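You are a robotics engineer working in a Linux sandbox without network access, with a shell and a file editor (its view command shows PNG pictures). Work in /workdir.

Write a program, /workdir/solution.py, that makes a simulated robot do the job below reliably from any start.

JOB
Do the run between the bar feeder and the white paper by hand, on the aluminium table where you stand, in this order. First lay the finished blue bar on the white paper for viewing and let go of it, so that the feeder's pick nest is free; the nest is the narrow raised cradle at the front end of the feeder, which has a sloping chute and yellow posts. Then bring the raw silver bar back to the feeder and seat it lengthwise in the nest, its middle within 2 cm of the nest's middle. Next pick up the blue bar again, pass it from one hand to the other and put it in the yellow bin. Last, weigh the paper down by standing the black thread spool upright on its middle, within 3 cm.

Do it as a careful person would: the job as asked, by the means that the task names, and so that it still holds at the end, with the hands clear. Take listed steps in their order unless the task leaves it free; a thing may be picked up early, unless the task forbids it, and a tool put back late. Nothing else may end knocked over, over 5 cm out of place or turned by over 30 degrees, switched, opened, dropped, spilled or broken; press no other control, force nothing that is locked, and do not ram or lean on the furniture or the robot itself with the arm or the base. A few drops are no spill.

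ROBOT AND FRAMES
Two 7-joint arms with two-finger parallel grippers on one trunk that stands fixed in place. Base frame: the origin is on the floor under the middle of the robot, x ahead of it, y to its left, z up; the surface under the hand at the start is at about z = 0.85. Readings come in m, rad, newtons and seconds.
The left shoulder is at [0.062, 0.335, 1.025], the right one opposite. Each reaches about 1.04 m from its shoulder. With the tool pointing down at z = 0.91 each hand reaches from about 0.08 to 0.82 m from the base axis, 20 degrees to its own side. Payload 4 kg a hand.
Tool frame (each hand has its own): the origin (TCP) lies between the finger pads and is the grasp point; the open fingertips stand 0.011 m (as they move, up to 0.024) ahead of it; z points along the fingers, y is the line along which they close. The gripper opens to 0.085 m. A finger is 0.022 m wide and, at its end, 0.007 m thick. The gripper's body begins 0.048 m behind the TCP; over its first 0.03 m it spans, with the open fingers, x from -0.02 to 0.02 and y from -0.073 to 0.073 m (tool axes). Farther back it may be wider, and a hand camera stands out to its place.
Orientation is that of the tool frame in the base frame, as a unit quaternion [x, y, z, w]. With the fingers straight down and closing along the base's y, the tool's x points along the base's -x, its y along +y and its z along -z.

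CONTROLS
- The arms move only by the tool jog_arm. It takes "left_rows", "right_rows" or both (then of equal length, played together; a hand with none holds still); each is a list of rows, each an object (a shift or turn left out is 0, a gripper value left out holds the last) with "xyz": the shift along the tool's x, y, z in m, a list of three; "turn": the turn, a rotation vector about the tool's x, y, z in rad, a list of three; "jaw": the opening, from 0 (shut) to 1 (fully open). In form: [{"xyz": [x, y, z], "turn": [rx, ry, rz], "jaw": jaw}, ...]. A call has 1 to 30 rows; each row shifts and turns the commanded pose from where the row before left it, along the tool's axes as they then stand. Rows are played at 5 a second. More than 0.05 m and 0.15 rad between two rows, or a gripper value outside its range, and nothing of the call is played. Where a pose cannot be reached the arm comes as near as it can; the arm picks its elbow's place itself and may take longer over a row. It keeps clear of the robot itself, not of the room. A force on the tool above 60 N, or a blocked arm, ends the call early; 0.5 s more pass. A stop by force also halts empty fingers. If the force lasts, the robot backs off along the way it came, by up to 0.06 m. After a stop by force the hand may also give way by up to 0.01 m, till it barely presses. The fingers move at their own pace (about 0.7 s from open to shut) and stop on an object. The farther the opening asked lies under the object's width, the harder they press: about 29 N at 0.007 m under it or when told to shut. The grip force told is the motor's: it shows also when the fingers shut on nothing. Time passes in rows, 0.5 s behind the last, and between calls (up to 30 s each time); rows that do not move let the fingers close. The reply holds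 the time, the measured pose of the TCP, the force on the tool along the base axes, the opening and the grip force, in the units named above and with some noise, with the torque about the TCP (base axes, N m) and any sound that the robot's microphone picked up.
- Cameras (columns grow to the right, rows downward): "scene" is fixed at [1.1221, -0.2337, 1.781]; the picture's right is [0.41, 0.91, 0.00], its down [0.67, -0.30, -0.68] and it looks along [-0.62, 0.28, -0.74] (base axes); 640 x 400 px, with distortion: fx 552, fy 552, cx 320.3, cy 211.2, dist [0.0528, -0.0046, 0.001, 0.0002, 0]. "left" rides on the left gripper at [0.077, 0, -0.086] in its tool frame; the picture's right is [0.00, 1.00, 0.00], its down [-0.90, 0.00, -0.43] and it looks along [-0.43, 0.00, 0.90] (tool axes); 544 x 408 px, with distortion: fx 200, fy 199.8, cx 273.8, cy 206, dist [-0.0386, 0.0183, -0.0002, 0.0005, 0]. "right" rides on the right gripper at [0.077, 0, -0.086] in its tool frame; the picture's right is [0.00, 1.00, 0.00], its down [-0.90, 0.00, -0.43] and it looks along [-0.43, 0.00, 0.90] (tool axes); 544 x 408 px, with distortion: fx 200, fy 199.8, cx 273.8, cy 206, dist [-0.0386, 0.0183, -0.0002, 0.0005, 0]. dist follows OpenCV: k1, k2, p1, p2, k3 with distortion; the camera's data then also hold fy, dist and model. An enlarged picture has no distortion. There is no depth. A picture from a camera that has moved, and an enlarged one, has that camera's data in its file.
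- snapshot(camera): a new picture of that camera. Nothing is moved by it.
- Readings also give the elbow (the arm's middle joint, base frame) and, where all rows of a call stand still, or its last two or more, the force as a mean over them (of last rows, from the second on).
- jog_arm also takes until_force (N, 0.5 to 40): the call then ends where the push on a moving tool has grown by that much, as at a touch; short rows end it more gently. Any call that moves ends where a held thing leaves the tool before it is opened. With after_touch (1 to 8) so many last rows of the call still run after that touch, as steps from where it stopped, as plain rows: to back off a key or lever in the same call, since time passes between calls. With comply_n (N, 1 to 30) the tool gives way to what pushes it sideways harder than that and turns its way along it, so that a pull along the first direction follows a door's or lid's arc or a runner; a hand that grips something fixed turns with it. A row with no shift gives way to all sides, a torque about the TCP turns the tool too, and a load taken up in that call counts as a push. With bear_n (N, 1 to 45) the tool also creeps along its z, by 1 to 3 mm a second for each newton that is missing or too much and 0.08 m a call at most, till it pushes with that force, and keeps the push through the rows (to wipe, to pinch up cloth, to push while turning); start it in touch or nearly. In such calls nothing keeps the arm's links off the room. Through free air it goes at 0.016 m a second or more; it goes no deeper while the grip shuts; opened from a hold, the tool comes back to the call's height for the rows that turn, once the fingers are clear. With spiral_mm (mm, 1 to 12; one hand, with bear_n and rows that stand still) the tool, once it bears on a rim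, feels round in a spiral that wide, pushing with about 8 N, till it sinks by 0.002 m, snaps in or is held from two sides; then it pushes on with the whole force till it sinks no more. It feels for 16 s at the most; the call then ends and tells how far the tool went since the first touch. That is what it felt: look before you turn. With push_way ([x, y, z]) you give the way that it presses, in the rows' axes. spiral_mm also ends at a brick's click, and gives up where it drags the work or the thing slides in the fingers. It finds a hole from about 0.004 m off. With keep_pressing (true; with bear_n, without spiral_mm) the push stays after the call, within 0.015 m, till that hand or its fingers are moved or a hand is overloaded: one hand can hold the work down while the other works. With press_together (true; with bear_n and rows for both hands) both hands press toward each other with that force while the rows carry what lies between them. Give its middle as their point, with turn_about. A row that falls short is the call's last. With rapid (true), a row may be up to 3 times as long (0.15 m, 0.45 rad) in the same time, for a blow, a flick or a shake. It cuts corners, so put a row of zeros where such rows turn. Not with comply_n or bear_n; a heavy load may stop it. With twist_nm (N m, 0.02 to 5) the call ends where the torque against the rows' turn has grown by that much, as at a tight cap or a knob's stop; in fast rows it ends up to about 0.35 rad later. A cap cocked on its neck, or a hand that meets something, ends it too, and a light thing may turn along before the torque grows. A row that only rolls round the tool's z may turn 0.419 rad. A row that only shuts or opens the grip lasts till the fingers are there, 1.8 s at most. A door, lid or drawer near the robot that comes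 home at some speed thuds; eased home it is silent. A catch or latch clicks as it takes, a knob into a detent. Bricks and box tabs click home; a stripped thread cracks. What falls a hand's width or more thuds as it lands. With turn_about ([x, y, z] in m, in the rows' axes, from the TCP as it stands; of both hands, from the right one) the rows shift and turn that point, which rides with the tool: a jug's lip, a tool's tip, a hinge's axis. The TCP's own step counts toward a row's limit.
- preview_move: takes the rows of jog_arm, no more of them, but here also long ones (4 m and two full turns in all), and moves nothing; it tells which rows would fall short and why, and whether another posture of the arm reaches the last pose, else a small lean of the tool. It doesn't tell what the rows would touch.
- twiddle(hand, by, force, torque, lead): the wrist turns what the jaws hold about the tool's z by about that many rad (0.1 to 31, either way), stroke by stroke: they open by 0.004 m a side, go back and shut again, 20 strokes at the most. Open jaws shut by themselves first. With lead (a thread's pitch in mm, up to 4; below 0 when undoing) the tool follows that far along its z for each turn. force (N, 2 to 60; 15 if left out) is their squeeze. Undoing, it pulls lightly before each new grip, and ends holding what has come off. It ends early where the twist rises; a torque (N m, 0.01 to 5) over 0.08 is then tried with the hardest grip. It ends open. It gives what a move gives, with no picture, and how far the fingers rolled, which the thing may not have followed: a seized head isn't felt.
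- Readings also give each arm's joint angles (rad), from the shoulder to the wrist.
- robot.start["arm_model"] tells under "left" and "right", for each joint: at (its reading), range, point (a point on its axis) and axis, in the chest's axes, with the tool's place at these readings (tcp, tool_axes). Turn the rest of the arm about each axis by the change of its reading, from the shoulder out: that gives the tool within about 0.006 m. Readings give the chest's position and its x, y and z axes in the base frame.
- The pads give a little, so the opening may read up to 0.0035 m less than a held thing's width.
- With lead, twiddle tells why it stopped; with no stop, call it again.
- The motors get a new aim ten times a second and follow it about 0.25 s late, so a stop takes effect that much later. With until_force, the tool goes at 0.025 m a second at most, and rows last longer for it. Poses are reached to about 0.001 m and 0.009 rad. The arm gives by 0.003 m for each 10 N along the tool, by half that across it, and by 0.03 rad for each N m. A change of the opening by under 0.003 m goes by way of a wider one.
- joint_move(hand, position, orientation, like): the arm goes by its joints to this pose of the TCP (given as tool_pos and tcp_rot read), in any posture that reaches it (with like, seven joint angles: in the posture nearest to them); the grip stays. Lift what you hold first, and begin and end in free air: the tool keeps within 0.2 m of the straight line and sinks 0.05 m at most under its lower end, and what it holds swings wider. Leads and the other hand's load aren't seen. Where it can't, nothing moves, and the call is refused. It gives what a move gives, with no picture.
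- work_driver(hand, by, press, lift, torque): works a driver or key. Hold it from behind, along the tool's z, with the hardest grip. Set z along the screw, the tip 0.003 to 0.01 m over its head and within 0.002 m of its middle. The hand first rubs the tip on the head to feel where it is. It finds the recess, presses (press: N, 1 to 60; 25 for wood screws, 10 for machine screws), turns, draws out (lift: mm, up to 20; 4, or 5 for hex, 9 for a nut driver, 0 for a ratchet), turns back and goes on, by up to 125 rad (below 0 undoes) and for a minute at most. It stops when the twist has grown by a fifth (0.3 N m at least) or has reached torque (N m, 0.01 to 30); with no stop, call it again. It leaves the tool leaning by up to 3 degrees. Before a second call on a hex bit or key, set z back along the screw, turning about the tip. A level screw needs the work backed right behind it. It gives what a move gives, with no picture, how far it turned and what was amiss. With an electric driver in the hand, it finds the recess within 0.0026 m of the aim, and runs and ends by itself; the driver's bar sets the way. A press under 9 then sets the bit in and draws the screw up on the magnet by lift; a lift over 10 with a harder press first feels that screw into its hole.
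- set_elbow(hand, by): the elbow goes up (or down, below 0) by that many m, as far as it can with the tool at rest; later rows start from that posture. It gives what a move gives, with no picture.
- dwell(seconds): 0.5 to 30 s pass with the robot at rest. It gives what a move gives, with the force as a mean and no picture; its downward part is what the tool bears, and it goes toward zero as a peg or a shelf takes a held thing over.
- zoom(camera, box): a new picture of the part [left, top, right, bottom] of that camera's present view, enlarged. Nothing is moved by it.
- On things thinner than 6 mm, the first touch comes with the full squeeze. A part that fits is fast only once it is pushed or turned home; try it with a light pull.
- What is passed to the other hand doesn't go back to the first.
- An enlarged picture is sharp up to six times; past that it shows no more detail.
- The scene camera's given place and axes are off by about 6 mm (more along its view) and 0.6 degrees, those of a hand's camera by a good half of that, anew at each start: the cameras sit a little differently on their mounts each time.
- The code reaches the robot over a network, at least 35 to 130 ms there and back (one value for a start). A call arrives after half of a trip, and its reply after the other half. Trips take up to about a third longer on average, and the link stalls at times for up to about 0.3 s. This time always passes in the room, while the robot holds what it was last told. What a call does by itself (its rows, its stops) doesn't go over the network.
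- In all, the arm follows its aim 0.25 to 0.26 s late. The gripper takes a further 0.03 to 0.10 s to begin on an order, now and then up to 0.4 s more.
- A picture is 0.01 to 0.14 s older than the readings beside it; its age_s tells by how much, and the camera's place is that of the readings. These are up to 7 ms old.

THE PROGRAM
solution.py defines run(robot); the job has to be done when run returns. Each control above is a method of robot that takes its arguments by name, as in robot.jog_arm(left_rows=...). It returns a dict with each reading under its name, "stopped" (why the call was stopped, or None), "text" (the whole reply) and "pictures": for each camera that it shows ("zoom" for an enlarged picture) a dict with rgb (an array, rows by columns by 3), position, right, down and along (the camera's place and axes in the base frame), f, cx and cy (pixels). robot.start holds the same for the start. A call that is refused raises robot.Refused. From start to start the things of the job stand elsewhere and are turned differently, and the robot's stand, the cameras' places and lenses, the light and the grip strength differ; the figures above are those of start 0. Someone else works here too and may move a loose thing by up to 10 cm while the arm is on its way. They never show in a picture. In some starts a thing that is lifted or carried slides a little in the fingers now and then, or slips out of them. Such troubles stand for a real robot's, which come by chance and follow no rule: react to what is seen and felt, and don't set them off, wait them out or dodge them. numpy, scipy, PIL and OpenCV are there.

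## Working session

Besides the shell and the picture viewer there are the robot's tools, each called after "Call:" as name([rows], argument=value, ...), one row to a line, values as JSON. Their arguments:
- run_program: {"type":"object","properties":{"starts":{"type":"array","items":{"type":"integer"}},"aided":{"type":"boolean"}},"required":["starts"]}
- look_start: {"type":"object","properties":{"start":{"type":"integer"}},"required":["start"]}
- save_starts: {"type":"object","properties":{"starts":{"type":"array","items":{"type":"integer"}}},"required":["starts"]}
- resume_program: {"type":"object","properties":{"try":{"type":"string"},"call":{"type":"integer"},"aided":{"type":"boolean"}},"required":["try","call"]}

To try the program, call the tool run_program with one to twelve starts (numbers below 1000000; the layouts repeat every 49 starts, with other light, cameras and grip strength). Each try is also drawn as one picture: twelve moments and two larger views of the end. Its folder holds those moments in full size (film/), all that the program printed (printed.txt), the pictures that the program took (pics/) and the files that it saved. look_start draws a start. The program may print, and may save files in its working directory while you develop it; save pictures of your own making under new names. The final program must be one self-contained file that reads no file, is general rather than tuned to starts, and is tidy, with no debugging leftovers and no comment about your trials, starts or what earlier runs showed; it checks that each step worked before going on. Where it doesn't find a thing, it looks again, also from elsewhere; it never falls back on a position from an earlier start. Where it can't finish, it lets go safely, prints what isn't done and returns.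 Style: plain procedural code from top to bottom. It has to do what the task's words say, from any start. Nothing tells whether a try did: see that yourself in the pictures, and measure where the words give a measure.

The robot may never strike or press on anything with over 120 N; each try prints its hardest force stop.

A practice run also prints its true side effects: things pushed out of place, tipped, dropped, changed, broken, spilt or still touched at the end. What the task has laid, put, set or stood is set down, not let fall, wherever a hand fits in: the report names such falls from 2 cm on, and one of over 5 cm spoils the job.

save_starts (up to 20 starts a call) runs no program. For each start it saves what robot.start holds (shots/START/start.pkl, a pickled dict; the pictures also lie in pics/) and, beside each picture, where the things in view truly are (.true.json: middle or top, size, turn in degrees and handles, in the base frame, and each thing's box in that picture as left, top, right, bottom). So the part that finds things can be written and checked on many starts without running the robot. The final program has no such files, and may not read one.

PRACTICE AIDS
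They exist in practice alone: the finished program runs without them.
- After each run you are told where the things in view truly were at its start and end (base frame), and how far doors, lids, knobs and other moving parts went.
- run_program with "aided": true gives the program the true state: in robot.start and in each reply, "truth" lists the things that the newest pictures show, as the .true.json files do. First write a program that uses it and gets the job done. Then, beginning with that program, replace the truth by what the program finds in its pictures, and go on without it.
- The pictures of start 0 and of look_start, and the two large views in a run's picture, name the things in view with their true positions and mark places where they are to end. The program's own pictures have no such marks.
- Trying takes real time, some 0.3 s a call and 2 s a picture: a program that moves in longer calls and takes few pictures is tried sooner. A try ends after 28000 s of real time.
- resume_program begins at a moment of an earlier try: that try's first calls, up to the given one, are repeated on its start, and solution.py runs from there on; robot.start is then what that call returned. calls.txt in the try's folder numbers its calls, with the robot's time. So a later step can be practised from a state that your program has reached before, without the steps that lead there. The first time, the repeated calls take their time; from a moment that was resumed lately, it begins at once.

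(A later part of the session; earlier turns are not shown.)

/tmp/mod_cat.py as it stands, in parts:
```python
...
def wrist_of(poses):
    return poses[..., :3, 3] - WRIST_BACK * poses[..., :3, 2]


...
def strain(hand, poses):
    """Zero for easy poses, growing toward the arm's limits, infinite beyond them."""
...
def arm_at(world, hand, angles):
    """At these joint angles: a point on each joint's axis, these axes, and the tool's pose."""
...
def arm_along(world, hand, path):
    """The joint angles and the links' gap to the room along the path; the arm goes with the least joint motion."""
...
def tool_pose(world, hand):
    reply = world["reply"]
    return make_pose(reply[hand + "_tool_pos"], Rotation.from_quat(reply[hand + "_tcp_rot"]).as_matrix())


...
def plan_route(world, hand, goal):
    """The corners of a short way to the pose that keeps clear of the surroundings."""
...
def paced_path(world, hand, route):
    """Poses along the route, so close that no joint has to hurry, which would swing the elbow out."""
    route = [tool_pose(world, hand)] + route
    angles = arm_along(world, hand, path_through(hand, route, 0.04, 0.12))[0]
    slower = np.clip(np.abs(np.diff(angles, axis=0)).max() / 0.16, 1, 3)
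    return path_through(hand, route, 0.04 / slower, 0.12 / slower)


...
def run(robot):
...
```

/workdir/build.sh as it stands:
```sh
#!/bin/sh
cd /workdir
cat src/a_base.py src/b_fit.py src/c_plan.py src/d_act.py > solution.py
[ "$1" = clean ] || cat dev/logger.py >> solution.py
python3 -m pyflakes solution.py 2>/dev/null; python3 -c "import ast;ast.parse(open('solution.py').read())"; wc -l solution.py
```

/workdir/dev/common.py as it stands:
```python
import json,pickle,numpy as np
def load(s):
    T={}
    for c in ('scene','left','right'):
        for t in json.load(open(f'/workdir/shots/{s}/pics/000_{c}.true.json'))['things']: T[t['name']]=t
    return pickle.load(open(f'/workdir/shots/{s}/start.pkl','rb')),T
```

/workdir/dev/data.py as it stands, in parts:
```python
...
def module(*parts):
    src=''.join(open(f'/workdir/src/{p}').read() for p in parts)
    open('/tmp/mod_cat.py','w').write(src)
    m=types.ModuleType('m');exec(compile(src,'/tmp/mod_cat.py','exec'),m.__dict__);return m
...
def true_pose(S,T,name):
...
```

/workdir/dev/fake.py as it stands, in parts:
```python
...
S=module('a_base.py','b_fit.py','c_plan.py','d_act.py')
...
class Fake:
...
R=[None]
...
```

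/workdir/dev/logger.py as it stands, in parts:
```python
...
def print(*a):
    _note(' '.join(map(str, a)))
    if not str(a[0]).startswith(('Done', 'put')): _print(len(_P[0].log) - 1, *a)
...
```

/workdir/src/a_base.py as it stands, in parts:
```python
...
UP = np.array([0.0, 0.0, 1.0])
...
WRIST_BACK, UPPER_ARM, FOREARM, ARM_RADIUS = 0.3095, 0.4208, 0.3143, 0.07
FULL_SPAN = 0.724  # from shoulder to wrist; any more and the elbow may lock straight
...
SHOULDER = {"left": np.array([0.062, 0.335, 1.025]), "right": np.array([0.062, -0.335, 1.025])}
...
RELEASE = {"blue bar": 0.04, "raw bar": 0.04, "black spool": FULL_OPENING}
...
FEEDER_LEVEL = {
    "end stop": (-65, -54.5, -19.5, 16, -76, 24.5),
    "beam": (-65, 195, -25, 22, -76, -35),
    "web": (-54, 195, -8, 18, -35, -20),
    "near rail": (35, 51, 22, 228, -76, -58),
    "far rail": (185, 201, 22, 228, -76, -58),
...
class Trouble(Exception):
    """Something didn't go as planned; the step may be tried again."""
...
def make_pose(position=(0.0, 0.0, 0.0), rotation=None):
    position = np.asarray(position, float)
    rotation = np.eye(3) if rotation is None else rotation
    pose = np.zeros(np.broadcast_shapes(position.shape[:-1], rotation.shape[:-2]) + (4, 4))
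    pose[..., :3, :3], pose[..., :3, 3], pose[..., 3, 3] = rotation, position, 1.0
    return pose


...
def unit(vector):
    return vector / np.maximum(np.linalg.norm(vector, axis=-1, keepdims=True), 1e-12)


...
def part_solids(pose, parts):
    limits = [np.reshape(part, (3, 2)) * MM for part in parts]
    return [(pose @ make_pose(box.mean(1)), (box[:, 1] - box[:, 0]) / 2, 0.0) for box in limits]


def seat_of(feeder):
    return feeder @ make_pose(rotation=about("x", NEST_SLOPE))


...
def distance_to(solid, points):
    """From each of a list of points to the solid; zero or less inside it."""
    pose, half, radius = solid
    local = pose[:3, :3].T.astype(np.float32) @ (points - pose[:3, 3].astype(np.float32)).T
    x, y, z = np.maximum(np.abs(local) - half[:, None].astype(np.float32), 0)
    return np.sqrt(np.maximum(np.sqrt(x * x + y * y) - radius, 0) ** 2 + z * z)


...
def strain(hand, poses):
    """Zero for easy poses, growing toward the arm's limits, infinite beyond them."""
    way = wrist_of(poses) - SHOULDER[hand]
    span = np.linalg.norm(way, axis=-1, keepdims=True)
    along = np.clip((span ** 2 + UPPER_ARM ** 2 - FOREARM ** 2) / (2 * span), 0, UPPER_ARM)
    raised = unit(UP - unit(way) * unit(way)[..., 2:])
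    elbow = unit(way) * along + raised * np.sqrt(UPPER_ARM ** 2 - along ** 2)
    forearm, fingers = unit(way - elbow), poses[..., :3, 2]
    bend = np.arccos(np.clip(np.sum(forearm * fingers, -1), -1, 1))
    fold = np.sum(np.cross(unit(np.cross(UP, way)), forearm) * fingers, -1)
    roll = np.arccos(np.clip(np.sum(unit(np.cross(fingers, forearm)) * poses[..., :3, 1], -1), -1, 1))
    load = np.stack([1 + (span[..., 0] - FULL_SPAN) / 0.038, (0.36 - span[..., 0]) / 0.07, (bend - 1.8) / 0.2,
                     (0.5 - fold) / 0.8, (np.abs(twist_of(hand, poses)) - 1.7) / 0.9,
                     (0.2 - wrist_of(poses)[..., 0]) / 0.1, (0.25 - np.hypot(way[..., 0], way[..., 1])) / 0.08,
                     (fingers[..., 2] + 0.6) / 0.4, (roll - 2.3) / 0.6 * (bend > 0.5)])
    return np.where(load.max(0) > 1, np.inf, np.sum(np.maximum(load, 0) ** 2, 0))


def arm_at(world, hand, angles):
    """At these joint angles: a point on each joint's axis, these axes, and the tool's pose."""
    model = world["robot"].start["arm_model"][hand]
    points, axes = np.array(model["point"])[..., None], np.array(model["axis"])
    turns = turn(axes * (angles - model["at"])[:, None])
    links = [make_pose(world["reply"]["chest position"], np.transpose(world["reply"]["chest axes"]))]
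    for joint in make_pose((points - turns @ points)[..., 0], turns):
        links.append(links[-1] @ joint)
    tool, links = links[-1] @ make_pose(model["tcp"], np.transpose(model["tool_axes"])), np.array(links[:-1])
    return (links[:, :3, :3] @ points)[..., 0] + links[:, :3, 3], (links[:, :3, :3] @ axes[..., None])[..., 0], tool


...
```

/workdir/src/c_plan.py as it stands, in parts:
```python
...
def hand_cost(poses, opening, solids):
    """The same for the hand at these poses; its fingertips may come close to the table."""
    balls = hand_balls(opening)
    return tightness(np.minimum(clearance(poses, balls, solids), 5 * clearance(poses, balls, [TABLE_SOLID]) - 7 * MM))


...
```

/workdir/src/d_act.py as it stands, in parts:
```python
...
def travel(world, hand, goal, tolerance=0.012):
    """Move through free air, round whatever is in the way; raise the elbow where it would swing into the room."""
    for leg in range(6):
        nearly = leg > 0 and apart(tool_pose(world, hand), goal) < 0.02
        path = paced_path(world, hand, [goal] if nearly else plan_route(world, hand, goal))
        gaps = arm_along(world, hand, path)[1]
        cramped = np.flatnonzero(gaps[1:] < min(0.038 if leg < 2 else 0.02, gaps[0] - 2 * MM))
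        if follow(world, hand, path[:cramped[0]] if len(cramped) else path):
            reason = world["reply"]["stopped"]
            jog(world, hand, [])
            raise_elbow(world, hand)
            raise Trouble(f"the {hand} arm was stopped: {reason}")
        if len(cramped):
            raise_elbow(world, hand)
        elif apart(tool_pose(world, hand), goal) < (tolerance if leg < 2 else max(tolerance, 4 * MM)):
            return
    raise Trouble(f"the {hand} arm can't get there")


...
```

```bash
cd /workdir/dev && export OMP_NUM_THREADS=1 && cat mk_blue.py; cat data.py | head -60; python3 fake.py '[44]' v
```

```text
from data import *
import common
S=module('a_base.py','b_fit.py')
B={}
for s in (4,10,13,15,16,18,19,24,2,3,12,17):
    w,V=views(S,f'/workdir/runs/006_start{s}')
    v=[v for v in V if v['tag']=='feeder'][0];w['reply']=v['reply'];e,sc=S.mount_error(v,S.tool_pose(w,'left'),S.opening_of(w,'left'))
    for v in V:
        if v['camera']=='left': v['pose']=v['pose']@e
    T=true_pose(S,V[0]['truth'],'blue bar');w['things']['feeder']=true_pose(S,V[0]['truth'],'feeder')
    P=S.measure_blue_bar(w,[v for v in V if v['tag']=='blue'],T);P[:3,3]=T[:3,3];B[s]=P
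for s in range(40):
    st,T=common.load(s);t=T.get('finished anodised bar')
    if t and s not in B:
        F=true_pose(S,T,'feeder')
        print(s,t['tilt'],t['yaw'],t['size'],t['centre'][2], None if F is None else np.round(np.array(t['centre'])-F[:3,3],3))
        if t['tilt'] in (38,52) and F is not None: B[s]=S.make_pose(t['centre'],S.seat_of(F)[:3,:3])
pickle.dump(B,open('/workdir/dev/blue.pkl','wb'))
import pickle,cv2,numpy as np,types,sys,glob,importlib.util
sys.path.insert(0,'/workdir/dev')
from montage import mont
def module(*parts):
    src=''.join(open(f'/workdir/src/{p}').read() for p in parts)
    open('/tmp/mod_cat.py','w').write(src)
    m=types.ModuleType('m');exec(compile(src,'/tmp/mod_cat.py','exec'),m.__dict__);return m
def read_log(path):
    L=pickle.load(open(path+'/log.pkl','rb'))
    for n,kw,r,t in L:
        for c,p in r['pictures'].items(): p['rgb']=cv2.imdecode(p['rgb'],1)
    return L
def views(S,path,fix=None):
    L=read_log(path); w=S.new_world(types.SimpleNamespace(start=L[0][2])); out=[];T={}
    if fix: fix(w)
    for n,kw,r,t in L:
        if 'left_tool_pos' in r: w['reply']=r
        for x in r.get('truth',[]): T[x['name']]=x
        for c,p in r['pictures'].items():
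            cam=kw.get('camera',c); v=S.make_view(w,cam,p); v['tag']=t or 'start'; v['truth']=dict(T); v['reply']=w['reply']; out.append(v)
    for v in out:
        for k,x in T.items(): v['truth'].setdefault(k,x)
    return w,out
def true_pose(S,T,name):
    key={'blue bar':'finished anodised bar','raw bar':'raw aluminium bar','black spool':'thread spool','white spool':'part-used thread spool','bin':'done bin','feeder':'bar feeder','paper':'sheet of paper'}[name]
    t=T.get(key)
    if t is None: return None
    c=np.array(t.get('centre',t.get('top')),float)
    if name=='feeder': return S.make_pose(c+[-0.207,-0.095,-0.055])
    if name=='paper':
        k=np.array(t['corners']);d=k[0]-k[3];return S.flat_pose(*c,np.arctan2(d[1],d[0]))
    if name=='bin': return S.flat_pose(c[0],c[1],0.85,np.radians(t['yaw']-90))
    if 'spool' in name: return S.make_pose(c)
    return S.flat_pose(*c,np.radians(t['yaw']+90))
def draw_solids(S,im,v,solids,col=(0,255,0)):
    import itertools
    for pose,half,r in solids:
        if half.max()>0.4: continue
        C=S.apply(pose,S.corners(half+[r,r,0]))
        for i,j in itertools.combinations(range(8),2):
            if bin(i^j).count('1')==1:
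                P=np.linspace(C[i],C[j],40);vis=~S.hidden(v['pose'][:3,3],P,solids)&(((P-v['pose'][:3,3])@v['pose'][:3,2])>0.02)
                uv=S.project(v,P)
                for a in range(39):
                    if vis[a] and vis[a+1] and np.abs(uv[a:a+2]).max()<3000: cv2.line(im,tuple((uv[a]*16).astype(int)),tuple((uv[a+1]*16).astype(int)),col,1,cv2.LINE_AA,4)
    return im
def save(im,name='v'): cv2.imwrite(f'/workdir/dev/{name}.png',im[:,:,::-1])
44 96s c105 q3 1.5 sw 42 blue>paper:p-22a0 | set_elbow lay_blue_bar_on_paper/pick/raise_elbow | set_elbow lay_blue_bar_on_paper/pick/raise_elbow | ELBOW12 lay_blue_bar_on_paper/pick/creep | ELBOW12 lay_blue_bar_on_paper/put | raw >nest:p-30a-8 | blue>other:p-22a-32 | HO p-15a24 z[ 0.  -0.7 -0.7] | set_elbow pass_blue_bar_to_bin/park/raise_elbow | set_elbow stand_spool_on_paper/locate/look_closely/raise_elbow | set_elbow stand_spool_on_paper/locate/look_closely/raise_elbow | set_elbow stand_spool_on_paper/locate/look_closely/raise_elbow | set_elbow stand_spool_on_paper/locate/look_closely/raise_elbow | set_elbow stand_
```

```bash
cd /workdir/dev && export OMP_NUM_THREADS=1 && cat > t_44.py <<'EOF'
import fake
from fake import *
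np.set_printoptions(precision=3)
_travel=S.travel
n=[0]
def travel(w,h,goal,tol=0.012):
    tag=R[0].tag()
    try: return _travel(w,h,goal,tol)
    except S.Trouble as e:
        q=np.array(w['reply'][h+'_joint angles'])
        path=S.paced_path(w,h,S.plan_route(w,h,goal))
        Q,g=S.arm_along(w,h,path)
        print(tag,e);print('now',S.tool_pose(w,h)[:3,3],S.tool_pose(w,h)[:3,2],'q',q,'elbow',w['reply'][h+'_elbow'])
        print('goal',goal[:3,3],goal[:3,2],goal[:3,0],'wrist',S.wrist_of(goal),'strain',S.strain(h,goal))
        print('gaps',g*1e3)
        P=S.arm_at(w,h,Q[-1])[0];print(P[[1,3,5]], 'wall',w['things']['feeder'][1,3]+.311)
        raise SystemExit
S.travel=travel
r=R[0]=Fake(44);S.run(r)
EOF
python3 t_44.py
```

```text
(no output)
```

```bash
cd /workdir/dev && export OMP_NUM_THREADS=1 && python3 - <<'EOF'
import json,glob,numpy as np
np.set_printoptions(precision=3,suppress=True)
for f in sorted(glob.glob('/workdir/runs/023_start44/pics/*.json'))[-42:-24]:
    j=json.load(open(f));print(f[-14:],{k:(np.round(v,3) if isinstance(v,list) else v) for k,v in j.items() if k in('position','along','right','f')})
EOF
cat > t_44.py <<'EOF'
import fake
from fake import *
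np.set_printoptions(precision=3)
_travel=S.travel
def travel(w,h,goal,tol=0.012):
    tag=R[0].tag()
    if 'stand_spool' in tag:
        q=np.array(w['reply'][h+'_joint angles'])
        path=S.paced_path(w,h,S.plan_route(w,h,goal))
        Q,g=S.arm_along(w,h,path)
        print(tag);print(' now',S.tool_pose(w,h)[:3,3],S.tool_pose(w,h)[:3,2],'q',q,'elbow',w['reply'][h+'_elbow'])
        print(' goal',goal[:3,3],goal[:3,2],goal[:3,0],'wrist',S.wrist_of(goal),'strain',S.strain(h,goal))
        print(' gaps',np.round(g*1e3))
        P=S.arm_at(w,h,Q[-1])[0];print(' ',P[3],P[5], 'wall',w['things']['feeder'][1,3]+.311)
    return _travel(w,h,goal,tol)
S.travel=travel
r=R[0]=Fake(44);S.run(r);print(r.notes)
EOF
python3 t_44.py
```

```text
/123_zoom.json {'position': array([0.774, 0.029, 1.073]), 'right': array([ 0.005, -0.806, -0.592]), 'along': array([ 0.076,  0.591, -0.803]), 'f': 481.4}
/126_zoom.json {'position': array([ 0.634, -0.148,  1.042]), 'right': array([-0.64 , -0.768,  0.003]), 'along': array([-0.041,  0.03 , -0.999]), 'f': 472.0}
/134_zoom.json {'position': array([ 0.634, -0.147,  1.034]), 'right': array([-0.64 , -0.769, -0.003]), 'along': array([-0.036,  0.034, -0.999]), 'f': 306.2}
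/135_zoom.json {'position': array([ 0.634, -0.147,  1.034]), 'right': array([-0.64 , -0.769, -0.003]), 'along': array([-0.036,  0.034, -0.999]), 'f': 306.2}
/141_zoom.json {'position': array([0.625, 0.062, 1.001]), 'right': array([-0.001, -0.703,  0.711]), 'along': array([-0.429, -0.642, -0.635]), 'f': 306.2}
/142_zoom.json {'position': array([0.625, 0.062, 1.001]), 'right': array([-0.001, -0.703,  0.711]), 'along': array([-0.429, -0.642, -0.636]), 'f': 306.2}
/148_zoom.json {'position': array([0.622, 0.076, 1.017]), 'right': array([ 0.26 , -0.681,  0.685]), 'along': array([-0.41, -0.72, -0.56]), 'f': 306.2}
/149_zoom.json {'position': array([0.622, 0.076, 1.017]), 'right': array([ 0.26 , -0.681,  0.685]), 'along': array([-0.41, -0.72, -0.56]), 'f': 306.2}
/155_zoom.json {'position': array([0.625, 0.062, 1.001]), 'right': array([ 0.001, -0.708,  0.706]), 'along': array([-0.429, -0.638, -0.639]), 'f': 306.2}
/170_zoom.json {'position': array([ 0.465, -0.646,  1.102]), 'right': array([-0.715, -0.699,  0.002]), 'along': array([-0.301,  0.305, -0.904]), 'f': 325.9}
171_right.json {'position': array([ 0.465, -0.646,  1.102]), 'right': array([-0.715, -0.699,  0.002]), 'along': array([-0.3  ,  0.305, -0.904]), 'f': 200.0}
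/180_zoom.json {'position': array([ 0.464, -0.647,  1.105]), 'right': array([-0.716, -0.698, -0.006]), 'along': array([-0.293,  0.307, -0.905]), 'f': 690.2}
/183_zoom.json {'position': array([ 0.626, -0.129,  1.204]), 'right': array([-0.294, -0.945,  0.142]), 'along': array([-0.164, -0.096, -0.982]), 'f': 378.4}
/185_zoom.json {'position': array([ 0.459, -0.194,  1.148]), 'right': array([-0.495, -0.826, -0.269]), 'along': array([ 0.314,  0.118, -0.942]), 'f': 379.8}
/197_zoom.json {'position': array([ 0.627, -0.127,  1.204]), 'right': array([-0.297, -0.944,  0.144]), 'along': array([-0.163, -0.098, -0.982]), 'f': 378.4}
/200_zoom.json {'position': array([ 0.458, -0.194,  1.147]), 'right': array([-0.491, -0.828, -0.27 ]), 'along': array([ 0.316,  0.119, -0.941]), 'f': 379.8}
/212_zoom.json {'position': array([ 0.623, -0.129,  1.202]), 'right': array([-0.301, -0.943,  0.142]), 'along': array([-0.166, -0.095, -0.982]), 'f': 377.0}
/214_zoom.json {'position': array([ 0.457, -0.193,  1.148]), 'right': array([-0.495, -0.827, -0.266]), 'along': array([ 0.31 ,  0.117, -0.943]), 'f': 379.8}
stand_spool_on_paper/locate/look_closely
 now [0.42 0.32 1.18] [ 0.259  0.    -0.966] q [-0.816 -0.085 -0.744  1.52  -0.075  1.422  0.067] elbow [0.028 0.306 1.444]
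 goal [ 0.581 -0.132  1.097] [ 0.257 -0.226 -0.94 ] [ 0.919 -0.245  0.31 ] wrist [ 0.501 -0.062  1.388] strain 0.04571759442620465
 gaps [40. 40. 40. 30. 12.  4.  8. 18. 34. 40. 40. 40. 40. 40. 40.]
  [0.337 0.196 1.313] [ 0.501 -0.062  1.387] wall 0.448
stand_spool_on_paper/locate/look_closely
 now [ 0.581 -0.132  1.097] [ 0.257 -0.226 -0.94 ] q [ 0.785  0.724  0.177  0.697 -0.136  1.379 -0.385] elbow [0.262 0.136 1.339]
 goal [ 0.47  -0.166  1.034] [ 0.63  -0.126 -0.766] [ 0.598 -0.551  0.583] wrist [ 0.275 -0.127  1.271] strain 0.0
 gaps [40. 40. 40. 40. 40. 40. 40. 40. 40.]
  [0.106 0.114 1.383] [ 0.275 -0.127  1.272] wall 0.448
stand_spool_on_paper/pick/locate/look_closely
 now [ 0.47  -0.166  1.034] [ 0.63  -0.126 -0.766] q [ 1.387  0.547  0.422  1.43   0.437  0.778 -0.686] elbow [0.106 0.114 1.383]
 goal [0.324 0.314 1.054] [ 0.283  0.192 -0.94 ] [0.071 0.973 0.22 ] wrist [0.236 0.254 1.345] strain 0.5260047080981436
 gaps [ 40.  40.  40.  40.  40.  40.  40.  40.  40.  40.  40.  40.  40.  40.  40.  40.  40.  40.  40.  40.  40.  40.  40.  38.  19.   0. -17. -33. -47. -52.]
  [-0.011  0.43   1.427] [0.236 0.254 1.345] wall 0.448
stand_spool_on_paper/pick/locate/look_closely
 now [0.324 0.314 1.054] [ 0.283  0.192 -0.94 ] q [-0.593 -0.361 -0.641  2.097 -0.007  1.054 -1.512] elbow [-0.07   0.251  1.417]
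 goal [0.402 0.222 1.045] [ 0.218  0.45  -0.866] [0.378 0.779 0.5  ] wrist [0.335 0.083 1.313] strain 0.0
 gaps [40. 40. 40. 40. 40. 40. 40. 40. 40. 40. -6. 37. -4. -5. -0.  5. 11. 14.]
  [0.231 0.364 1.408] [0.335 0.083 1.313] wall 0.448
stand_spool_on_paper/pick
 now [0.402 0.222 1.045] [ 0.218  0.45  -0.866] q [ 0.381  0.221 -0.425  1.773  0.588  1.403 -2.096] elbow [0.146 0.302 1.436]
 goal [0.439 0.362 0.982] [ 0.     0.5   -0.866] [0.    0.866 0.5  ] wrist [0.439 0.207 1.25 ] strain 0.0
 gaps [40. 40. 40. 40. 40. 40. 40. 40.]
  [0.199 0.316 1.422] [0.439 0.207 1.25 ] wall 0.448
stand_spool_on_paper/pick
 now [0.439 0.362 0.982] [ 0.     0.5   -0.866] q [ 0.141  0.341 -0.223  1.819  0.595  1.254 -2.196] elbow [0.199 0.316 1.422]
 goal [0.439 0.362 0.982] [ 0.     0.5   -0.866] [0.    0.866 0.5  ] wrist [0.439 0.207 1.25 ] strain 0.0
 gaps [40. 40.]
  [0.199 0.316 1.422] [0.439 0.207 1.25 ] wall 0.448
stand_spool_on_paper/put
 now [0.439 0.362 0.963] [ 0.     0.5   -0.866] q [ 0.146  0.368 -0.218  1.851  0.611  1.206 -2.233] elbow [0.21  0.314 1.418]
 goal [ 0.668 -0.198  0.963] [ 0.382 -0.323 -0.866] [ 0.661 -0.56   0.5  ] wrist [ 0.55  -0.098  1.231] strain 0.0
 gaps [40. 40. 40. 40. 40. 40. 40. 40. 40. 40. 40. 40. 40. 40. 40. 40. 40. 40. 40. 40. 40. 40. 40. 40. 40. 40. 40. 40. 40.]
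  [0.383 0.169 1.241] [ 0.55  -0.098  1.231] wall 0.448
stand_spool_on_paper/put
 now [ 0.668 -0.198  0.963] [ 0.382 -0.323 -0.866] q [ 0.485  1.042 -0.794  0.751  0.833  1.027 -0.342] elbow [0.383 0.168 1.241]
 goal [ 0.668 -0.198  0.963] [ 0.382 -0.323 -0.866] [ 0.661 -0.56   0.5  ] wrist [ 0.55  -0.098  1.231] strain 0.0
 gaps [40. 40.]
  [0.383 0.168 1.241] [ 0.55  -0.098  1.231] wall 0.448
stand_spool_on_paper/where_on/locate/look_closely
 now [ 0.668 -0.198  0.982] [ 0.382 -0.323 -0.866] q [ 0.495  1.032 -0.804  0.705  0.822  1.074 -0.317] elbow [0.379 0.166 1.245]
 goal [ 0.597 -0.103  1.094] [ 0.257 -0.226 -0.94 ] [ 0.706 -0.621  0.342] wrist [ 0.518 -0.033  1.385] strain 0.0014753277097868751
 gaps [40. 40. 40. 40. 40. 40. 40.]
  [0.343 0.22  1.316] [ 0.518 -0.033  1.385] wall 0.448
stand_spool_on_paper/where_on/locate/look_closely
 now [ 0.597 -0.103  1.094] [ 0.257 -0.226 -0.94 ] q [ 0.397  0.818 -0.886  0.721  0.694  1.44  -0.224] elbow [0.343 0.22  1.316]
 goal [0.478 0.007 0.956] [ 0.483 -0.425 -0.766] [-0.136 -0.9    0.413] wrist [0.329 0.138 1.193] strain 0.34305312632173524
 gaps [40. 40. 40. 40. 40. 40. 40. 40. 38. 31. 27. 26. 29. 38. 40.]
  [0.213 0.329 1.417] [0.329 0.139 1.195] wall 0.448
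['blue>paper:p-22a0', 'set_elbow lay_blue_bar_on_paper/pick/raise_elbow', 'set_elbow lay_blue_bar_on_paper/pick/raise_elbow', 'ELBOW12 lay_blue_bar_on_paper/pick/creep', 'ELBOW12 lay_blue_bar_on_paper/put', 'raw >nest:p-30a-8', 'blue>other:p-22a-32', 'HO p-15a24 z[ 0.  -0.7 -0.7]', 'set_elbow pass_blue_bar_to_bin/park/raise_elbow', 'set_elbow stand_spool_on_paper/locate/look_closely/raise_elbow', 'set_elbow stand_spool_on_paper/locate/look_closely/raise_elbow', 'set_elbow stand_spool_on_paper/locate/look_closely/raise_elbow', 'set_elbow stand_spool_on_paper/locate/look_closely/raise_elbow', 'set_elbow stand_spool_on_paper/pick/locate/look_closely/raise_elbow', 'set_elbow stand_spool_on_paper/pick/locate/look_closely/raise_elbow', 'set_elbow stand_spool_on_paper/pick/locate/look_closely/raise_elbow', 'set_elbow stand_spool_on_paper/pick/locate/look_closely/raise_elbow', 'set_elbow stand_spool_on_paper/pick/locate/look_closely/raise_elbow', 'set_elbow stand_spool_on_paper/pick/locate/look_closely/raise_elbow', 'set_elbow stand_spool_on_paper/pick/locate/look_closely/raise_elbow', 'blac>paper:p-30a7', 'set_elbow stand_spool_on_paper/where_on/locate/look_closely/raise_elbow', 'set_elbow clear_hands/park/raise_elbow']
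```

```bash
cd /workdir && grep -n "strain(" src/*.py | cut -c1-170; grep -n "def new_world" -A16 src/*.py; cd dev; python3 - <<'EOF'
import common,collections
c=collections.defaultdict(list)
for k in range(49):
    st,T=common.load(k);t=T.get('bar feeder')
    c[None if t is None else tuple(round(x,3) for x in t['centre'][:2])].append(k)
for a in sorted(c,key=str): print(a,c[a])
EOF
```

```text
src/a_base.py:286:def strain(hand, poses):
src/c_plan.py:66:        costs += np.minimum(strain(picker, poses) + tightness(gaps / 3), 5)
src/c_plan.py:101:        return hand_cost(poses, RELEASE[name], solids) + np.minimum(strain(hand, raised), 2)
src/c_plan.py:104:        costs = np.ravel([grip_costs[index] + goal_costs + strain(hand, goals @ grips[index]) for index in usable])
src/c_plan.py:125:        cost = (cost + strain(hand, steps @ pose) / 4).reshape(len(ways), -1).mean(1)
src/c_plan.py:157:    reach = face_costs[:, None] + grip_costs + strain(hand, poses)
src/c_plan.py:190:    ease, turned = strain(giver, stands) + 0.3 * lean ** 2, np.zeros(len(takes), int)
src/c_plan.py:194:        meeting = ease + strain(taker, poses) + 1 + poses[:, 2, 2] + (np.maximum(0.35 - apart, 0) / 0.1) ** 2
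src/c_plan.py:208:        totals += strain(taker, meets) + strain(giver, poses @ make_pose(-back * UP))
src/c_plan.py:252:        cost = 0.01 * len(path) + 0.03 * np.minimum(strain(hand, path), 10).sum()
src/c_plan.py:284:    costs = np.where(off_aim < 0.35, 8 * off_aim ** 2, np.inf) + strain(hand, poses) + 2 * (farther - 1)
src/d_act.py:336:    costs = lean ** 2 + sum(strain(hand, ends) + tightness(clearance(ends, hand_balls(0.0), obstacles(world)) / 4)
src/a_base.py:442:def new_world(robot):
src/a_base.py-443-    """What the program knows: readings, the poses of things, which are measured, grips, and spots used to regrip."""
src/a_base.py-444-    mount = make_pose([0.077, 0.0, -0.086], about("y", np.radians(-25.5)) @ about("z", np.pi / 2))
src/a_base.py-445-    return {"robot": robot, "reply": robot.start, "mount": {hand: mount for hand in SHOULDER},
src/a_base.py-446-            "things": {}, "measured": set(), "held": {}, "spots": [], "passed": False}
(0.868, 0.532) [15, 36]
(0.918, 0.482) [48]
(0.967, 0.382) [7]
(0.968, 0.232) [44]
(0.968, 0.282) [21, 29, 30, 31, 47]
(0.968, 0.332) [0, 2, 4, 6, 8, 9, 11, 13, 16, 18, 20, 22, 23, 25, 26, 27, 32, 40, 43, 46]
(0.968, 0.382) [12, 14, 19, 28, 38, 41, 42, 45]
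(0.968, 0.432) [33]
(1.018, 0.282) [34, 37]
(1.018, 0.332) [17, 35, 39]
(1.118, 0.282) [1, 3, 5, 10]
(1.118, 0.482) [24]
```

```bash
cd /workdir && python3 - <<'EOF'
import re
def sub(path, old, new, n=1):
    s=open(path).read(); assert s.count(old)==n,(path,old,s.count(old)); open(path,'w').write(s.replace(old,new))
sub('src/a_base.py','''def strain(hand, poses):
    """Zero for easy poses, growing toward the arm's limits, infinite beyond them."""
    way = wrist_of(poses) - SHOULDER[hand]
    span = np.linalg.norm(way, axis=-1, keepdims=True)
    along = np.clip((span ** 2 + UPPER_ARM ** 2 - FOREARM ** 2) / (2 * span), 0, UPPER_ARM)
    raised = unit(UP - unit(way) * unit(way)[..., 2:])
    elbow = unit(way) * along + raised * np.sqrt(UPPER_ARM ** 2 - along ** 2)
    forearm, fingers = unit(way - elbow), poses[..., :3, 2]
''','''def upper_arm(way):
    """From the shoulder to the elbow at its highest, given the way from the shoulder to the wrist."""
    span = np.linalg.norm(way, axis=-1, keepdims=True)
    along = np.clip((span ** 2 + UPPER_ARM ** 2 - FOREARM ** 2) / (2 * span), 0, UPPER_ARM)
    return unit(way) * along + unit(UP - unit(way) * unit(way)[..., 2:]) * np.sqrt(UPPER_ARM ** 2 - along ** 2)


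def strain(hand, poses):
    """Zero for easy poses, growing toward the arm's limits, infinite beyond them."""
    way = wrist_of(poses) - SHOULDER[hand]
    span, forearm, fingers = np.linalg.norm(way, axis=-1), unit(way - upper_arm(way)), poses[..., :3, 2]
''')
sub('src/a_base.py','''    load = np.stack([1 + (span[..., 0] - FULL_SPAN) / 0.038, (0.36 - span[..., 0]) / 0.07, (bend - 1.8) / 0.2,
''','''    load = np.stack([1 + (span - FULL_SPAN) / 0.038, (0.36 - span) / 0.07, (bend - 1.8) / 0.2,
''')
sub('src/a_base.py','''def arm_at(world, hand, angles):''','''def awkwardness(world, hand, poses):
    """The strain, and more where even a raised elbow comes near the wall, or where the arm has failed to get to."""
    costs, wrists = strain(hand, poses), wrist_of(poses)
    if "feeder" in world["things"]:
        wall = part_solids(world["things"]["feeder"], [FEEDER_LEVEL["room wall"]])[0]
        elbows = SHOULDER[hand] + upper_arm(wrists - SHOULDER[hand])
        gaps = distance_to(wall, elbows.reshape(-1, 3)).reshape(costs.shape) - ARM_RADIUS
        costs += (np.maximum(0.04 - gaps, 0) / 0.012) ** 2
    return costs + sum(1.0 * (np.linalg.norm(wrists - wrist, axis=-1) < 0.06) for wrist in world["dead ends"])


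def arm_at(world, hand, angles):''')
sub('src/a_base.py','''    """What the program knows: readings, the poses of things, which are measured, grips, and spots used to regrip."""
''','''    """What the program knows: readings, things' poses, which are measured, grips, spots used, places not reached."""
''')
sub('src/a_base.py','"spots": [], "passed": False}','"spots": [], "dead ends": [], "passed": False}')
sub('src/c_plan.py','''        costs = np.ravel([grip_costs[index] + goal_costs + strain(hand, goals @ grips[index]) for index in usable])
''','''        costs = np.ravel([grip_costs[index] + goal_costs + strain(hand, goals @ grips[index]) for index in usable])
''')
sub('src/c_plan.py','''        return hand_cost(poses, RELEASE[name], solids) + np.minimum(strain(hand, raised), 2)
''','''        return hand_cost(poses, RELEASE[name], solids) + np.minimum(awkwardness(world, hand, raised), 2)
''')
sub('src/c_plan.py','''    reach = face_costs[:, None] + grip_costs + strain(hand, poses)
''','''    reach = face_costs[:, None] + grip_costs + awkwardness(world, hand, poses)
''')
sub('src/c_plan.py','''0.03 * np.minimum(strain(hand, path), 10).sum()''','''0.03 * np.minimum(awkwardness(world, hand, path), 10).sum()''')
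sub('src/c_plan.py','''    costs = np.where(off_aim < 0.35, 8 * off_aim ** 2, np.inf) + strain(hand, poses) + 2 * (farther - 1)
''','''    costs = np.where(off_aim < 0.35, 8 * off_aim ** 2, np.inf) + awkwardness(world, hand, poses) + 2 * (farther - 1)
''')
sub('src/d_act.py','''    raise Trouble(f"the {hand} arm can't get there")
''','''    world["dead ends"].append(wrist_of(goal))
    raise Trouble(f"the {hand} arm can't get there")
''')
EOF
cd dev; export OMP_NUM_THREADS=1; python3 t_44.py
```

```text
stand_spool_on_paper/locate/look_closely
 now [0.42 0.32 1.18] [ 0.259  0.    -0.966] q [-0.449 -0.074 -0.428  1.527 -0.035  1.42   0.018] elbow [0.027 0.321 1.444]
 goal [ 0.581 -0.132  1.097] [ 0.257 -0.226 -0.94 ] [ 0.919 -0.245  0.31 ] wrist [ 0.501 -0.062  1.388] strain 0.04571759442620465
 gaps [40. 40. 40. 39. 33. 31. 34. 40. 40. 40. 40. 40. 40. 40. 40.]
  [0.32  0.188 1.324] [ 0.501 -0.061  1.387] wall 0.448
stand_spool_on_paper/locate/look_closely
 now [ 0.581 -0.132  1.097] [ 0.257 -0.226 -0.94 ] q [ 0.979  0.774  0.782  0.713 -0.609  1.449 -0.206] elbow [0.232 0.087 1.323]
 goal [ 0.47  -0.166  1.034] [ 0.63  -0.126 -0.766] [ 0.598 -0.551  0.583] wrist [ 0.275 -0.127  1.271] strain 0.0
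 gaps [40. 40. 40. 40. 40. 40. 40. 40. 40. 40. 40. 40. 40. 40.]
  [0.038 0.064 1.35 ] [ 0.275 -0.127  1.271] wall 0.448
stand_spool_on_paper/pick/locate/look_closely
 now [ 0.47  -0.166  1.034] [ 0.63  -0.126 -0.766] q [ 1.686  0.675  0.991  1.443 -0.126  0.734 -0.267] elbow [0.038 0.064 1.35 ]
 goal [0.31  0.304 1.059] [ 0.144  0.097 -0.985] [0.095 0.989 0.112] wrist [0.266 0.274 1.363] strain 0.2206963296384934
 gaps [ 40.  40.  40.  40.  40.  40.  40.  40.  40.  40.  40.  40.  40.  40.  40.  40.  40.  40.  40.  40.  40.  40.  40.  40.  40.  40.  40.  40.  40.  40.  40.  40.  40.  40.  40.  40.  40.  40.  40.
  40.  40.  40.  40.  40.  40.  40.  40.  40.  40.  40.  40.  40.  40.  40.  40.  40.  40.  40.  40.  40.  40.  40.  40.  35.  -0.  -6. -16. -24. -32. -39. -45. -52. -57. -63. -68. -70. -70. -70.
 -70. -70. -70. -70. -70. -70. -70. -70. -70. -70. -70. -70. -70. -70.]
  [0.032 0.477 1.418] [0.266 0.274 1.364] wall 0.448
stand_spool_on_paper/pick/locate/look_closely
 now [0.31  0.304 1.059] [ 0.144  0.097 -0.985] q [-0.512 -0.265 -0.555  2.01  -0.038  1.216 -1.495] elbow [-0.042  0.28   1.43 ]
 goal [0.402 0.222 1.045] [ 0.218  0.45  -0.866] [0.378 0.779 0.5  ] wrist [0.335 0.083 1.313] strain 0.0
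 gaps [40. 40. 40. 40. 40. 38. 18. 17. 25. 29.]
  [0.206 0.349 1.419] [0.335 0.083 1.313] wall 0.448
stand_spool_on_paper/pick
 now [0.402 0.222 1.045] [ 0.218  0.45  -0.866] q [ 0.443  0.213 -0.348  1.775  0.574  1.393 -2.079] elbow [0.141 0.298 1.437]
 goal [0.439 0.362 0.982] [ 0.     0.5   -0.866] [0.    0.866 0.5  ] wrist [0.439 0.207 1.25 ] strain 0.0
 gaps [40. 40. 40. 40. 40. 40. 40. 40.]
  [0.196 0.308 1.423] [0.439 0.207 1.25 ] wall 0.448
stand_spool_on_paper/pick
 now [0.439 0.362 0.982] [ 0.     0.5   -0.866] q [ 0.199  0.336 -0.146  1.821  0.573  1.239 -2.173] elbow [0.196 0.308 1.423]
 goal [0.439 0.362 0.982] [ 0.     0.5   -0.866] [0.    0.866 0.5  ] wrist [0.439 0.207 1.25 ] strain 0.0
 gaps [40. 40.]
  [0.196 0.308 1.423] [0.439 0.207 1.25 ] wall 0.448
stand_spool_on_paper/put
 now [0.439 0.362 0.963] [ 0.     0.5   -0.866] q [ 0.203  0.363 -0.142  1.853  0.588  1.19  -2.208] elbow [0.207 0.305 1.419]
 goal [ 0.668 -0.198  0.963] [ 0.382 -0.323 -0.866] [ 0.661 -0.56   0.5  ] wrist [ 0.55  -0.098  1.231] strain 0.0
 gaps [40. 40. 40. 40. 40. 40. 40. 40. 40. 40. 40. 40. 40. 40. 40. 40. 40. 40. 40. 40. 40. 40. 40. 40. 40. 40. 40. 40. 40.]
  [0.379 0.165 1.245] [ 0.55  -0.098  1.231] wall 0.448
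stand_spool_on_paper/put
 now [ 0.668 -0.198  0.963] [ 0.382 -0.323 -0.866] q [ 0.497  1.03  -0.738  0.752  0.776  1.012 -0.323] elbow [0.378 0.165 1.245]
 goal [ 0.668 -0.198  0.963] [ 0.382 -0.323 -0.866] [ 0.661 -0.56   0.5  ] wrist [ 0.55  -0.098  1.231] strain 0.0
 gaps [40. 40.]
  [0.378 0.165 1.245] [ 0.55  -0.098  1.231] wall 0.448
stand_spool_on_paper/where_on/locate/look_closely
 now [ 0.668 -0.198  0.982] [ 0.382 -0.323 -0.866] q [ 0.507  1.02  -0.747  0.706  0.765  1.059 -0.3  ] elbow [0.375 0.163 1.249]
 goal [ 0.597 -0.103  1.094] [ 0.257 -0.226 -0.94 ] [ 0.706 -0.621  0.342] wrist [ 0.518 -0.033  1.385] strain 0.0014753277097868751
 gaps [40. 40. 40. 40. 40. 40. 40.]
  [0.338 0.217 1.32 ] [ 0.518 -0.033  1.385] wall 0.448
stand_spool_on_paper/where_on/locate/look_closely
 now [ 0.597 -0.103  1.094] [ 0.257 -0.226 -0.94 ] q [ 0.41   0.805 -0.827  0.722  0.643  1.427 -0.207] elbow [0.338 0.217 1.32 ]
 goal [0.478 0.007 0.956] [ 0.483 -0.425 -0.766] [-0.136 -0.9    0.413] wrist [0.329 0.138 1.193] strain 0.34305312632173524
 gaps [40. 40. 40. 40. 40. 40. 40. 40. 40. 38. 34. 34. 37. 40. 40.]
  [0.203 0.318 1.421] [0.329 0.139 1.195] wall 0.448
['blue>paper:p-15a8', 'raw >nest:p-30a-8', 'blue>other:p-22a-32', 'HO p-0a0 z[ 0.  -0.7 -0.7]', 'set_elbow pass_blue_bar_to_bin/pass_over/raise_elbow', 'set_elbow pass_blue_bar_to_bin/park/raise_elbow', 'set_elbow stand_spool_on_paper/locate/look_closely/raise_elbow', 'set_elbow stand_spool_on_paper/pick/locate/look_closely/raise_elbow', 'set_elbow stand_spool_on_paper/pick/locate/look_closely/raise_elbow', 'set_elbow stand_spool_on_paper/pick/locate/look_closely/raise_elbow', 'set_elbow stand_spool_on_paper/pick/locate/look_closely/raise_elbow', 'set_elbow stand_spool_on_paper/pick/locate/look_closely/raise_elbow', 'blac>paper:p-30a7',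 'set_elbow stand_spool_on_paper/where_on/locate/look_closely/raise_elbow', 'set_elbow clear_hands/park/raise_elbow']
```

```bash
cd /workdir && python3 - <<'EOF'
def sub(path, old, new, n=1):
    s=open(path).read(); assert s.count(old)==n,(path,old,s.count(old)); open(path,'w').write(s.replace(old,new))
sub('src/a_base.py','''    """The strain, and more where even a raised elbow comes near the wall, or where the arm has failed to get to."""
    costs, wrists = strain(hand, poses), wrist_of(poses)
    if "feeder" in world["things"]:
        wall = part_solids(world["things"]["feeder"], [FEEDER_LEVEL["room wall"]])[0]
        elbows = SHOULDER[hand] + upper_arm(wrists - SHOULDER[hand])
        gaps = distance_to(wall, elbows.reshape(-1, 3)).reshape(costs.shape) - ARM_RADIUS
        costs += (np.maximum(0.04 - gaps, 0) / 0.012) ** 2
    return costs + sum(1.0 * (np.linalg.norm(wrists - wrist, axis=-1) < 0.06) for wrist in world["dead ends"])
''','''    """The strain, and more where even a raised elbow comes near the wall, or where the arm has failed to get to.

    An upper arm that leans back from the wrist may lean that far toward the wall on the way there.
    """
    costs, wrists = strain(hand, poses), wrist_of(poses)
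    if "feeder" in world["things"]:
        wall = part_solids(world["things"]["feeder"], [FEEDER_LEVEL["room wall"]])[0]
        way = (wrists - SHOULDER[hand]).reshape(-1, 3)
        arm = upper_arm(way)
        gap = distance_to(wall, SHOULDER[hand] + arm) + np.minimum(np.sum(arm[:, :2] * unit(way[:, :2]), 1), 0)
        costs += (np.maximum(ARM_RADIUS + 0.035 - gap.reshape(costs.shape), 0) / 0.025) ** 2
    return costs + sum(1.0 * (np.linalg.norm(wrists - wrist, axis=-1) < 0.06) for wrist in world["dead ends"])
''')
EOF
cd dev; export OMP_NUM_THREADS=1; python3 t_44.py | cut -c1-900
```

```text
stand_spool_on_paper/locate/look_closely
 now [0.42 0.32 1.18] [ 0.259  0.    -0.966] q [-0.816 -0.085 -0.744  1.52  -0.075  1.422  0.067] elbow [0.028 0.306 1.444]
 goal [ 0.581 -0.132  1.097] [ 0.257 -0.226 -0.94 ] [ 0.919 -0.245  0.31 ] wrist [ 0.501 -0.062  1.388] strain 0.04571759442620465
 gaps [40. 40. 40. 30. 12.  4.  8. 18. 34. 40. 40. 40. 40. 40. 40.]
  [0.337 0.196 1.313] [ 0.501 -0.062  1.387] wall 0.448
stand_spool_on_paper/locate/look_closely
 now [ 0.581 -0.132  1.097] [ 0.257 -0.226 -0.94 ] q [ 0.785  0.724  0.177  0.697 -0.136  1.379 -0.385] elbow [0.262 0.136 1.339]
 goal [ 0.47  -0.166  1.034] [ 0.63  -0.126 -0.766] [ 0.598 -0.551  0.583] wrist [ 0.275 -0.127  1.271] strain 0.0
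 gaps [40. 40. 40. 40. 40. 40. 40. 40. 40.]
  [0.106 0.114 1.383] [ 0.275 -0.127  1.272] wall 0.448
stand_spool_on_paper/pick/locate/look_closely
 now [ 0.47  -0.166  1.034] [ 0.63  -0.126 -0.766] q [ 1.387  0.547  0.422  1.43   0.437  0.778 -0.686] elbow [0.106 0.114 1.383]
 goal [0.4   0.317 1.081] [ 0.076  0.156 -0.985] [-0.413  0.904  0.112] wrist [0.376 0.268 1.386] strain 0.1471246974995389
 gaps [40. 40. 40. 40. 40. 40. 40. 40. 40. 40. 40. 40. 40. 40. 40. 40. 40. 40. 40. 40. 40. 40. 40. 40. 40. 40. 40. 40. 40. 40. 40. 40.]
  [0.073 0.325 1.446] [0.376 0.269 1.386] wall 0.448
stand_spool_on_paper/pick/locate/look_closely
 now [0.4   0.317 1.081] [ 0.076  0.156 -0.985] q [ 0.911  0.017  0.745  1.75   0.161  1.333 -2.192] elbow [0.073 0.325 1.446]
 goal [0.402 0.222 1.045] [ 0.218  0.45  -0.866] [0.378 0.779 0.5  ] wrist [0.335 0.083 1.313] strain 0.0
 gaps [40. 40. 40. 40. 40. 40. 40. 40. 40. 40. 40. 40. 40.]
  [0.101 0.254 1.437] [0.335 0.083 1.313] wall 0.448
stand_spool_on_paper/pick
 now [0.402 0.222 1.045] [ 0.218  0.45  -0.866] q [ 1.147  0.199  0.505  1.798  0.434  1.302 -1.909] elbow [0.101 0.254 1.437]
 goal [0.439 0.362 0.982] [ 0.     0.5   -0.866] [0.    0.866 0.5  ] wrist [0.439 0.207 1.25 ] strain 0.0
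 gaps [40. 40. 40. 40. 40. 40. 40. 40.]
  [0.172 0.221 1.416] [0.439 0.207 1.25 ] wall 0.448
stand_spool_on_paper/pick
 now [0.439 0.362 0.982] [ 0.     0.5   -0.866] q [ 0.816  0.371  0.679  1.843  0.32   1.115 -1.89 ] elbow [0.172 0.221 1.416]
 goal [0.439 0.362 0.982] [ 0.     0.5   -0.866] [0.    0.866 0.5  ] wrist [0.439 0.207 1.25 ] strain 0.0
 gaps [40. 40.]
  [0.172 0.221 1.416] [0.439 0.207 1.25 ] wall 0.448
stand_spool_on_paper/put
 now [0.439 0.362 0.963] [ 0.     0.5   -0.866] q [ 0.807  0.401  0.674  1.875  0.311  1.058 -1.902] elbow [0.181 0.214 1.411]
 goal [ 0.668 -0.198  0.963] [ 0.382 -0.323 -0.866] [ 0.661 -0.56   0.5  ] wrist [ 0.55  -0.098  1.231] strain 0.0
 gaps [40. 40. 40. 40. 40. 40. 40. 40. 40. 40. 40. 40. 40. 40. 40. 40. 40. 40. 40. 40. 40. 40. 40. 40. 40. 40. 40. 40. 40.]
  [0.33  0.123 1.273] [ 0.55  -0.098  1.231] wall 0.448
stand_spool_on_paper/put
 now [ 0.668 -0.198  0.963] [ 0.382 -0.323 -0.866] q [ 0.67   0.944 -0.139  0.767  0.154  0.914 -0.081] elbow [0.33  0.123 1.273]
 goal [ 0.668 -0.198  0.963] [ 0.382 -0.323 -0.866] [ 0.661 -0.56   0.5  ] wrist [ 0.55  -0.098  1.231] strain 0.0
 gaps [40. 40.]
  [0.33  0.123 1.273] [ 0.55  -0.098  1.231] wall 0.448
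stand_spool_on_paper/where_on/locate/look_closely
 now [ 0.668 -0.198  0.982] [ 0.382 -0.323 -0.866] q [ 0.672  0.936 -0.141  0.721  0.151  0.967 -0.075] elbow [0.328 0.124 1.275]
 goal [ 0.597 -0.103  1.094] [ 0.257 -0.226 -0.94 ] [ 0.706 -0.621  0.342] wrist [ 0.518 -0.033  1.385] strain 0.0014753277097868751
 gaps [40. 40. 40. 40. 40. 40. 40.]
  [0.288 0.179 1.345] [ 0.518 -0.033  1.385] wall 0.448
stand_spool_on_paper/where_on/locate/look_closely
 now [ 0.597 -0.103  1.094] [ 0.257 -0.226 -0.94 ] q [ 0.605  0.711 -0.176  0.738  0.116  1.35  -0.003] elbow [0.289 0.179 1.344]
 goal [0.478 0.007 0.956] [ 0.483 -0.425 -0.766] [-0.136 -0.9    0.413] wrist [0.329 0.138 1.193] strain 0.34305312632173524
 gaps [40. 40. 40. 40. 40. 40. 40. 40. 40. 40. 40. 40. 40. 40. 40.]
  [0.177 0.285 1.427] [0.329 0.139 1.193] wall 0.448
['blue>paper:p-22a0', 'set_elbow lay_blue_bar_on_paper/pick/raise_elbow', 'set_elbow lay_blue_bar_on_paper/pick/raise_elbow', 'ELBOW12 lay_blue_bar_on_paper/pick/creep', 'ELBOW12 lay_blue_bar_on_paper/put', 'raw >nest:p-30a-8', 'blue>other:p-22a-32', 'HO p-15a24 z[ 0.  -0.7 -0.7]', 'set_elbow pass_blue_bar_to_bin/park/raise_elbow', 'set_elbow stand_spool_on_paper/locate/look_closely/raise_elbow', 'set_elbow stand_spool_on_paper/locate/look_closely/raise_elbow', 'set_elbow stand_spool_on_paper/locate/look_closely/raise_elbow', 'set_elbow stand_spool_on_paper/locate/look_closely/raise_elbow', 'blac>paper:p-30a7']
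```

```bash
cd /workdir && sed -i 's/    for leg in range(6):/    for leg in range(8):/' src/d_act.py && ./build.sh && python3 - <<'EOF'
import glob,collections,re
d=collections.defaultdict(list)
for p in sorted(glob.glob('/workdir/runs/*')):
    m=re.search(r'(\d+)_start(\d+)',p)
    if m: d[int(m[2])%49].append('%s:%s'%(m[1][1:],m[2]))
for k in range(49): print(k,' '.join(d[k]))
EOF
cd dev; python3 - <<'EOF'
from data import *
import common
S=module('a_base.py','b_fit.py')
B=pickle.load(open('blue.pkl','rb'))
for s in range(49):
    st,T=common.load(s);t=T.get('finished anodised bar')
    if s not in B and (t is None or t['tilt']>3):
        F=true_pose(S,T,'feeder');print(s,t and (t['tilt'],t['yaw'],t['centre']))
        if t and t['tilt'] in (38,52): B[s]=S.make_pose(t['centre'],S.seat_of(F)[:3,:3])
pickle.dump(B,open('blue.pkl','wb'))
EOF
```

```text
1785 solution.py
0 03:0 04:0 05:0 07:0 08:0 09:0
1 08:1 09:1 16:1
2 06:2 09:2 21:51
3 06:3 08:3 11:3 16:3
4 06:4 09:4 21:53
5 10:5 11:5 19:5
6 09:6 21:55
7 10:7 22:56
8 09:8 21:57 22:57
9 10:9 22:58
10 06:10 08:10 16:10 17:10 18:10 19:10
11 10:11 22:60
12 06:12 08:12 21:61
13 06:13 08:13 09:13 21:62
14 10:14 22:63
15 06:15 10:15 21:64
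16 06:16 08:16 09:16 16:16 19:16 20:16
17 06:17 08:17 21:66
18 06:18 08:18 09:18 21:67
19 06:19 08:19 21:68
20 10:20 22:69
21 08:21 09:21 21:70
22 10:22 20:22 22:71
23 10:23 22:72
24 06:24 10:24 22:73
25 10:25 22:74
26 08:26 21:75 22:75
27 10:27 22:76
28 11:28 16:28 23:77
29 11:29 23:78
30 11:30 12:30 13:30 14:30 23:79
31 11:31
32 09:32 16:32
33 11:33
34 11:34
35 09:35 16:35
36 11:36 16:36 18:36
37 11:37
38 11:38 15:38
39 11:39
40 23:40
41 23:41
42 23:42
43 23:43
44 23:44
45 23:45
46 23:46
47 23:47
48 23:48
1 (180, 115.0, [0.86, 0.033, 0.862])
7 (90, -90.0, [0.746, 0.137, 0.863])
8 (90, 95.0, [0.746, 0.179, 0.862])
11 (180, -172.0, [0.805, 0.09, 0.862])
20 (90, -51.0, [0.787, 0.128, 0.862])
25 (90, -59.0, [0.777, 0.136, 0.862])
28 (180, -104.0, [0.839, 0.203, 0.862])
33 (180, 130.0, [0.807, 0.242, 0.862])
36 (90, -92.0, [0.649, 0.374, 0.862])
37 (90, -52.0, [0.81, 0.068, 0.862])
40 (90, 103.0, [0.732, 0.154, 0.862])
41 (38, -90.0, [0.761, 0.287, 0.926])
43 (38, -90.0, [0.761, 0.237, 0.926])
46 (90, -81.0, [0.726, 0.129, 0.862])
47 (38, -90.0, [0.761, 0.187, 0.926])
```

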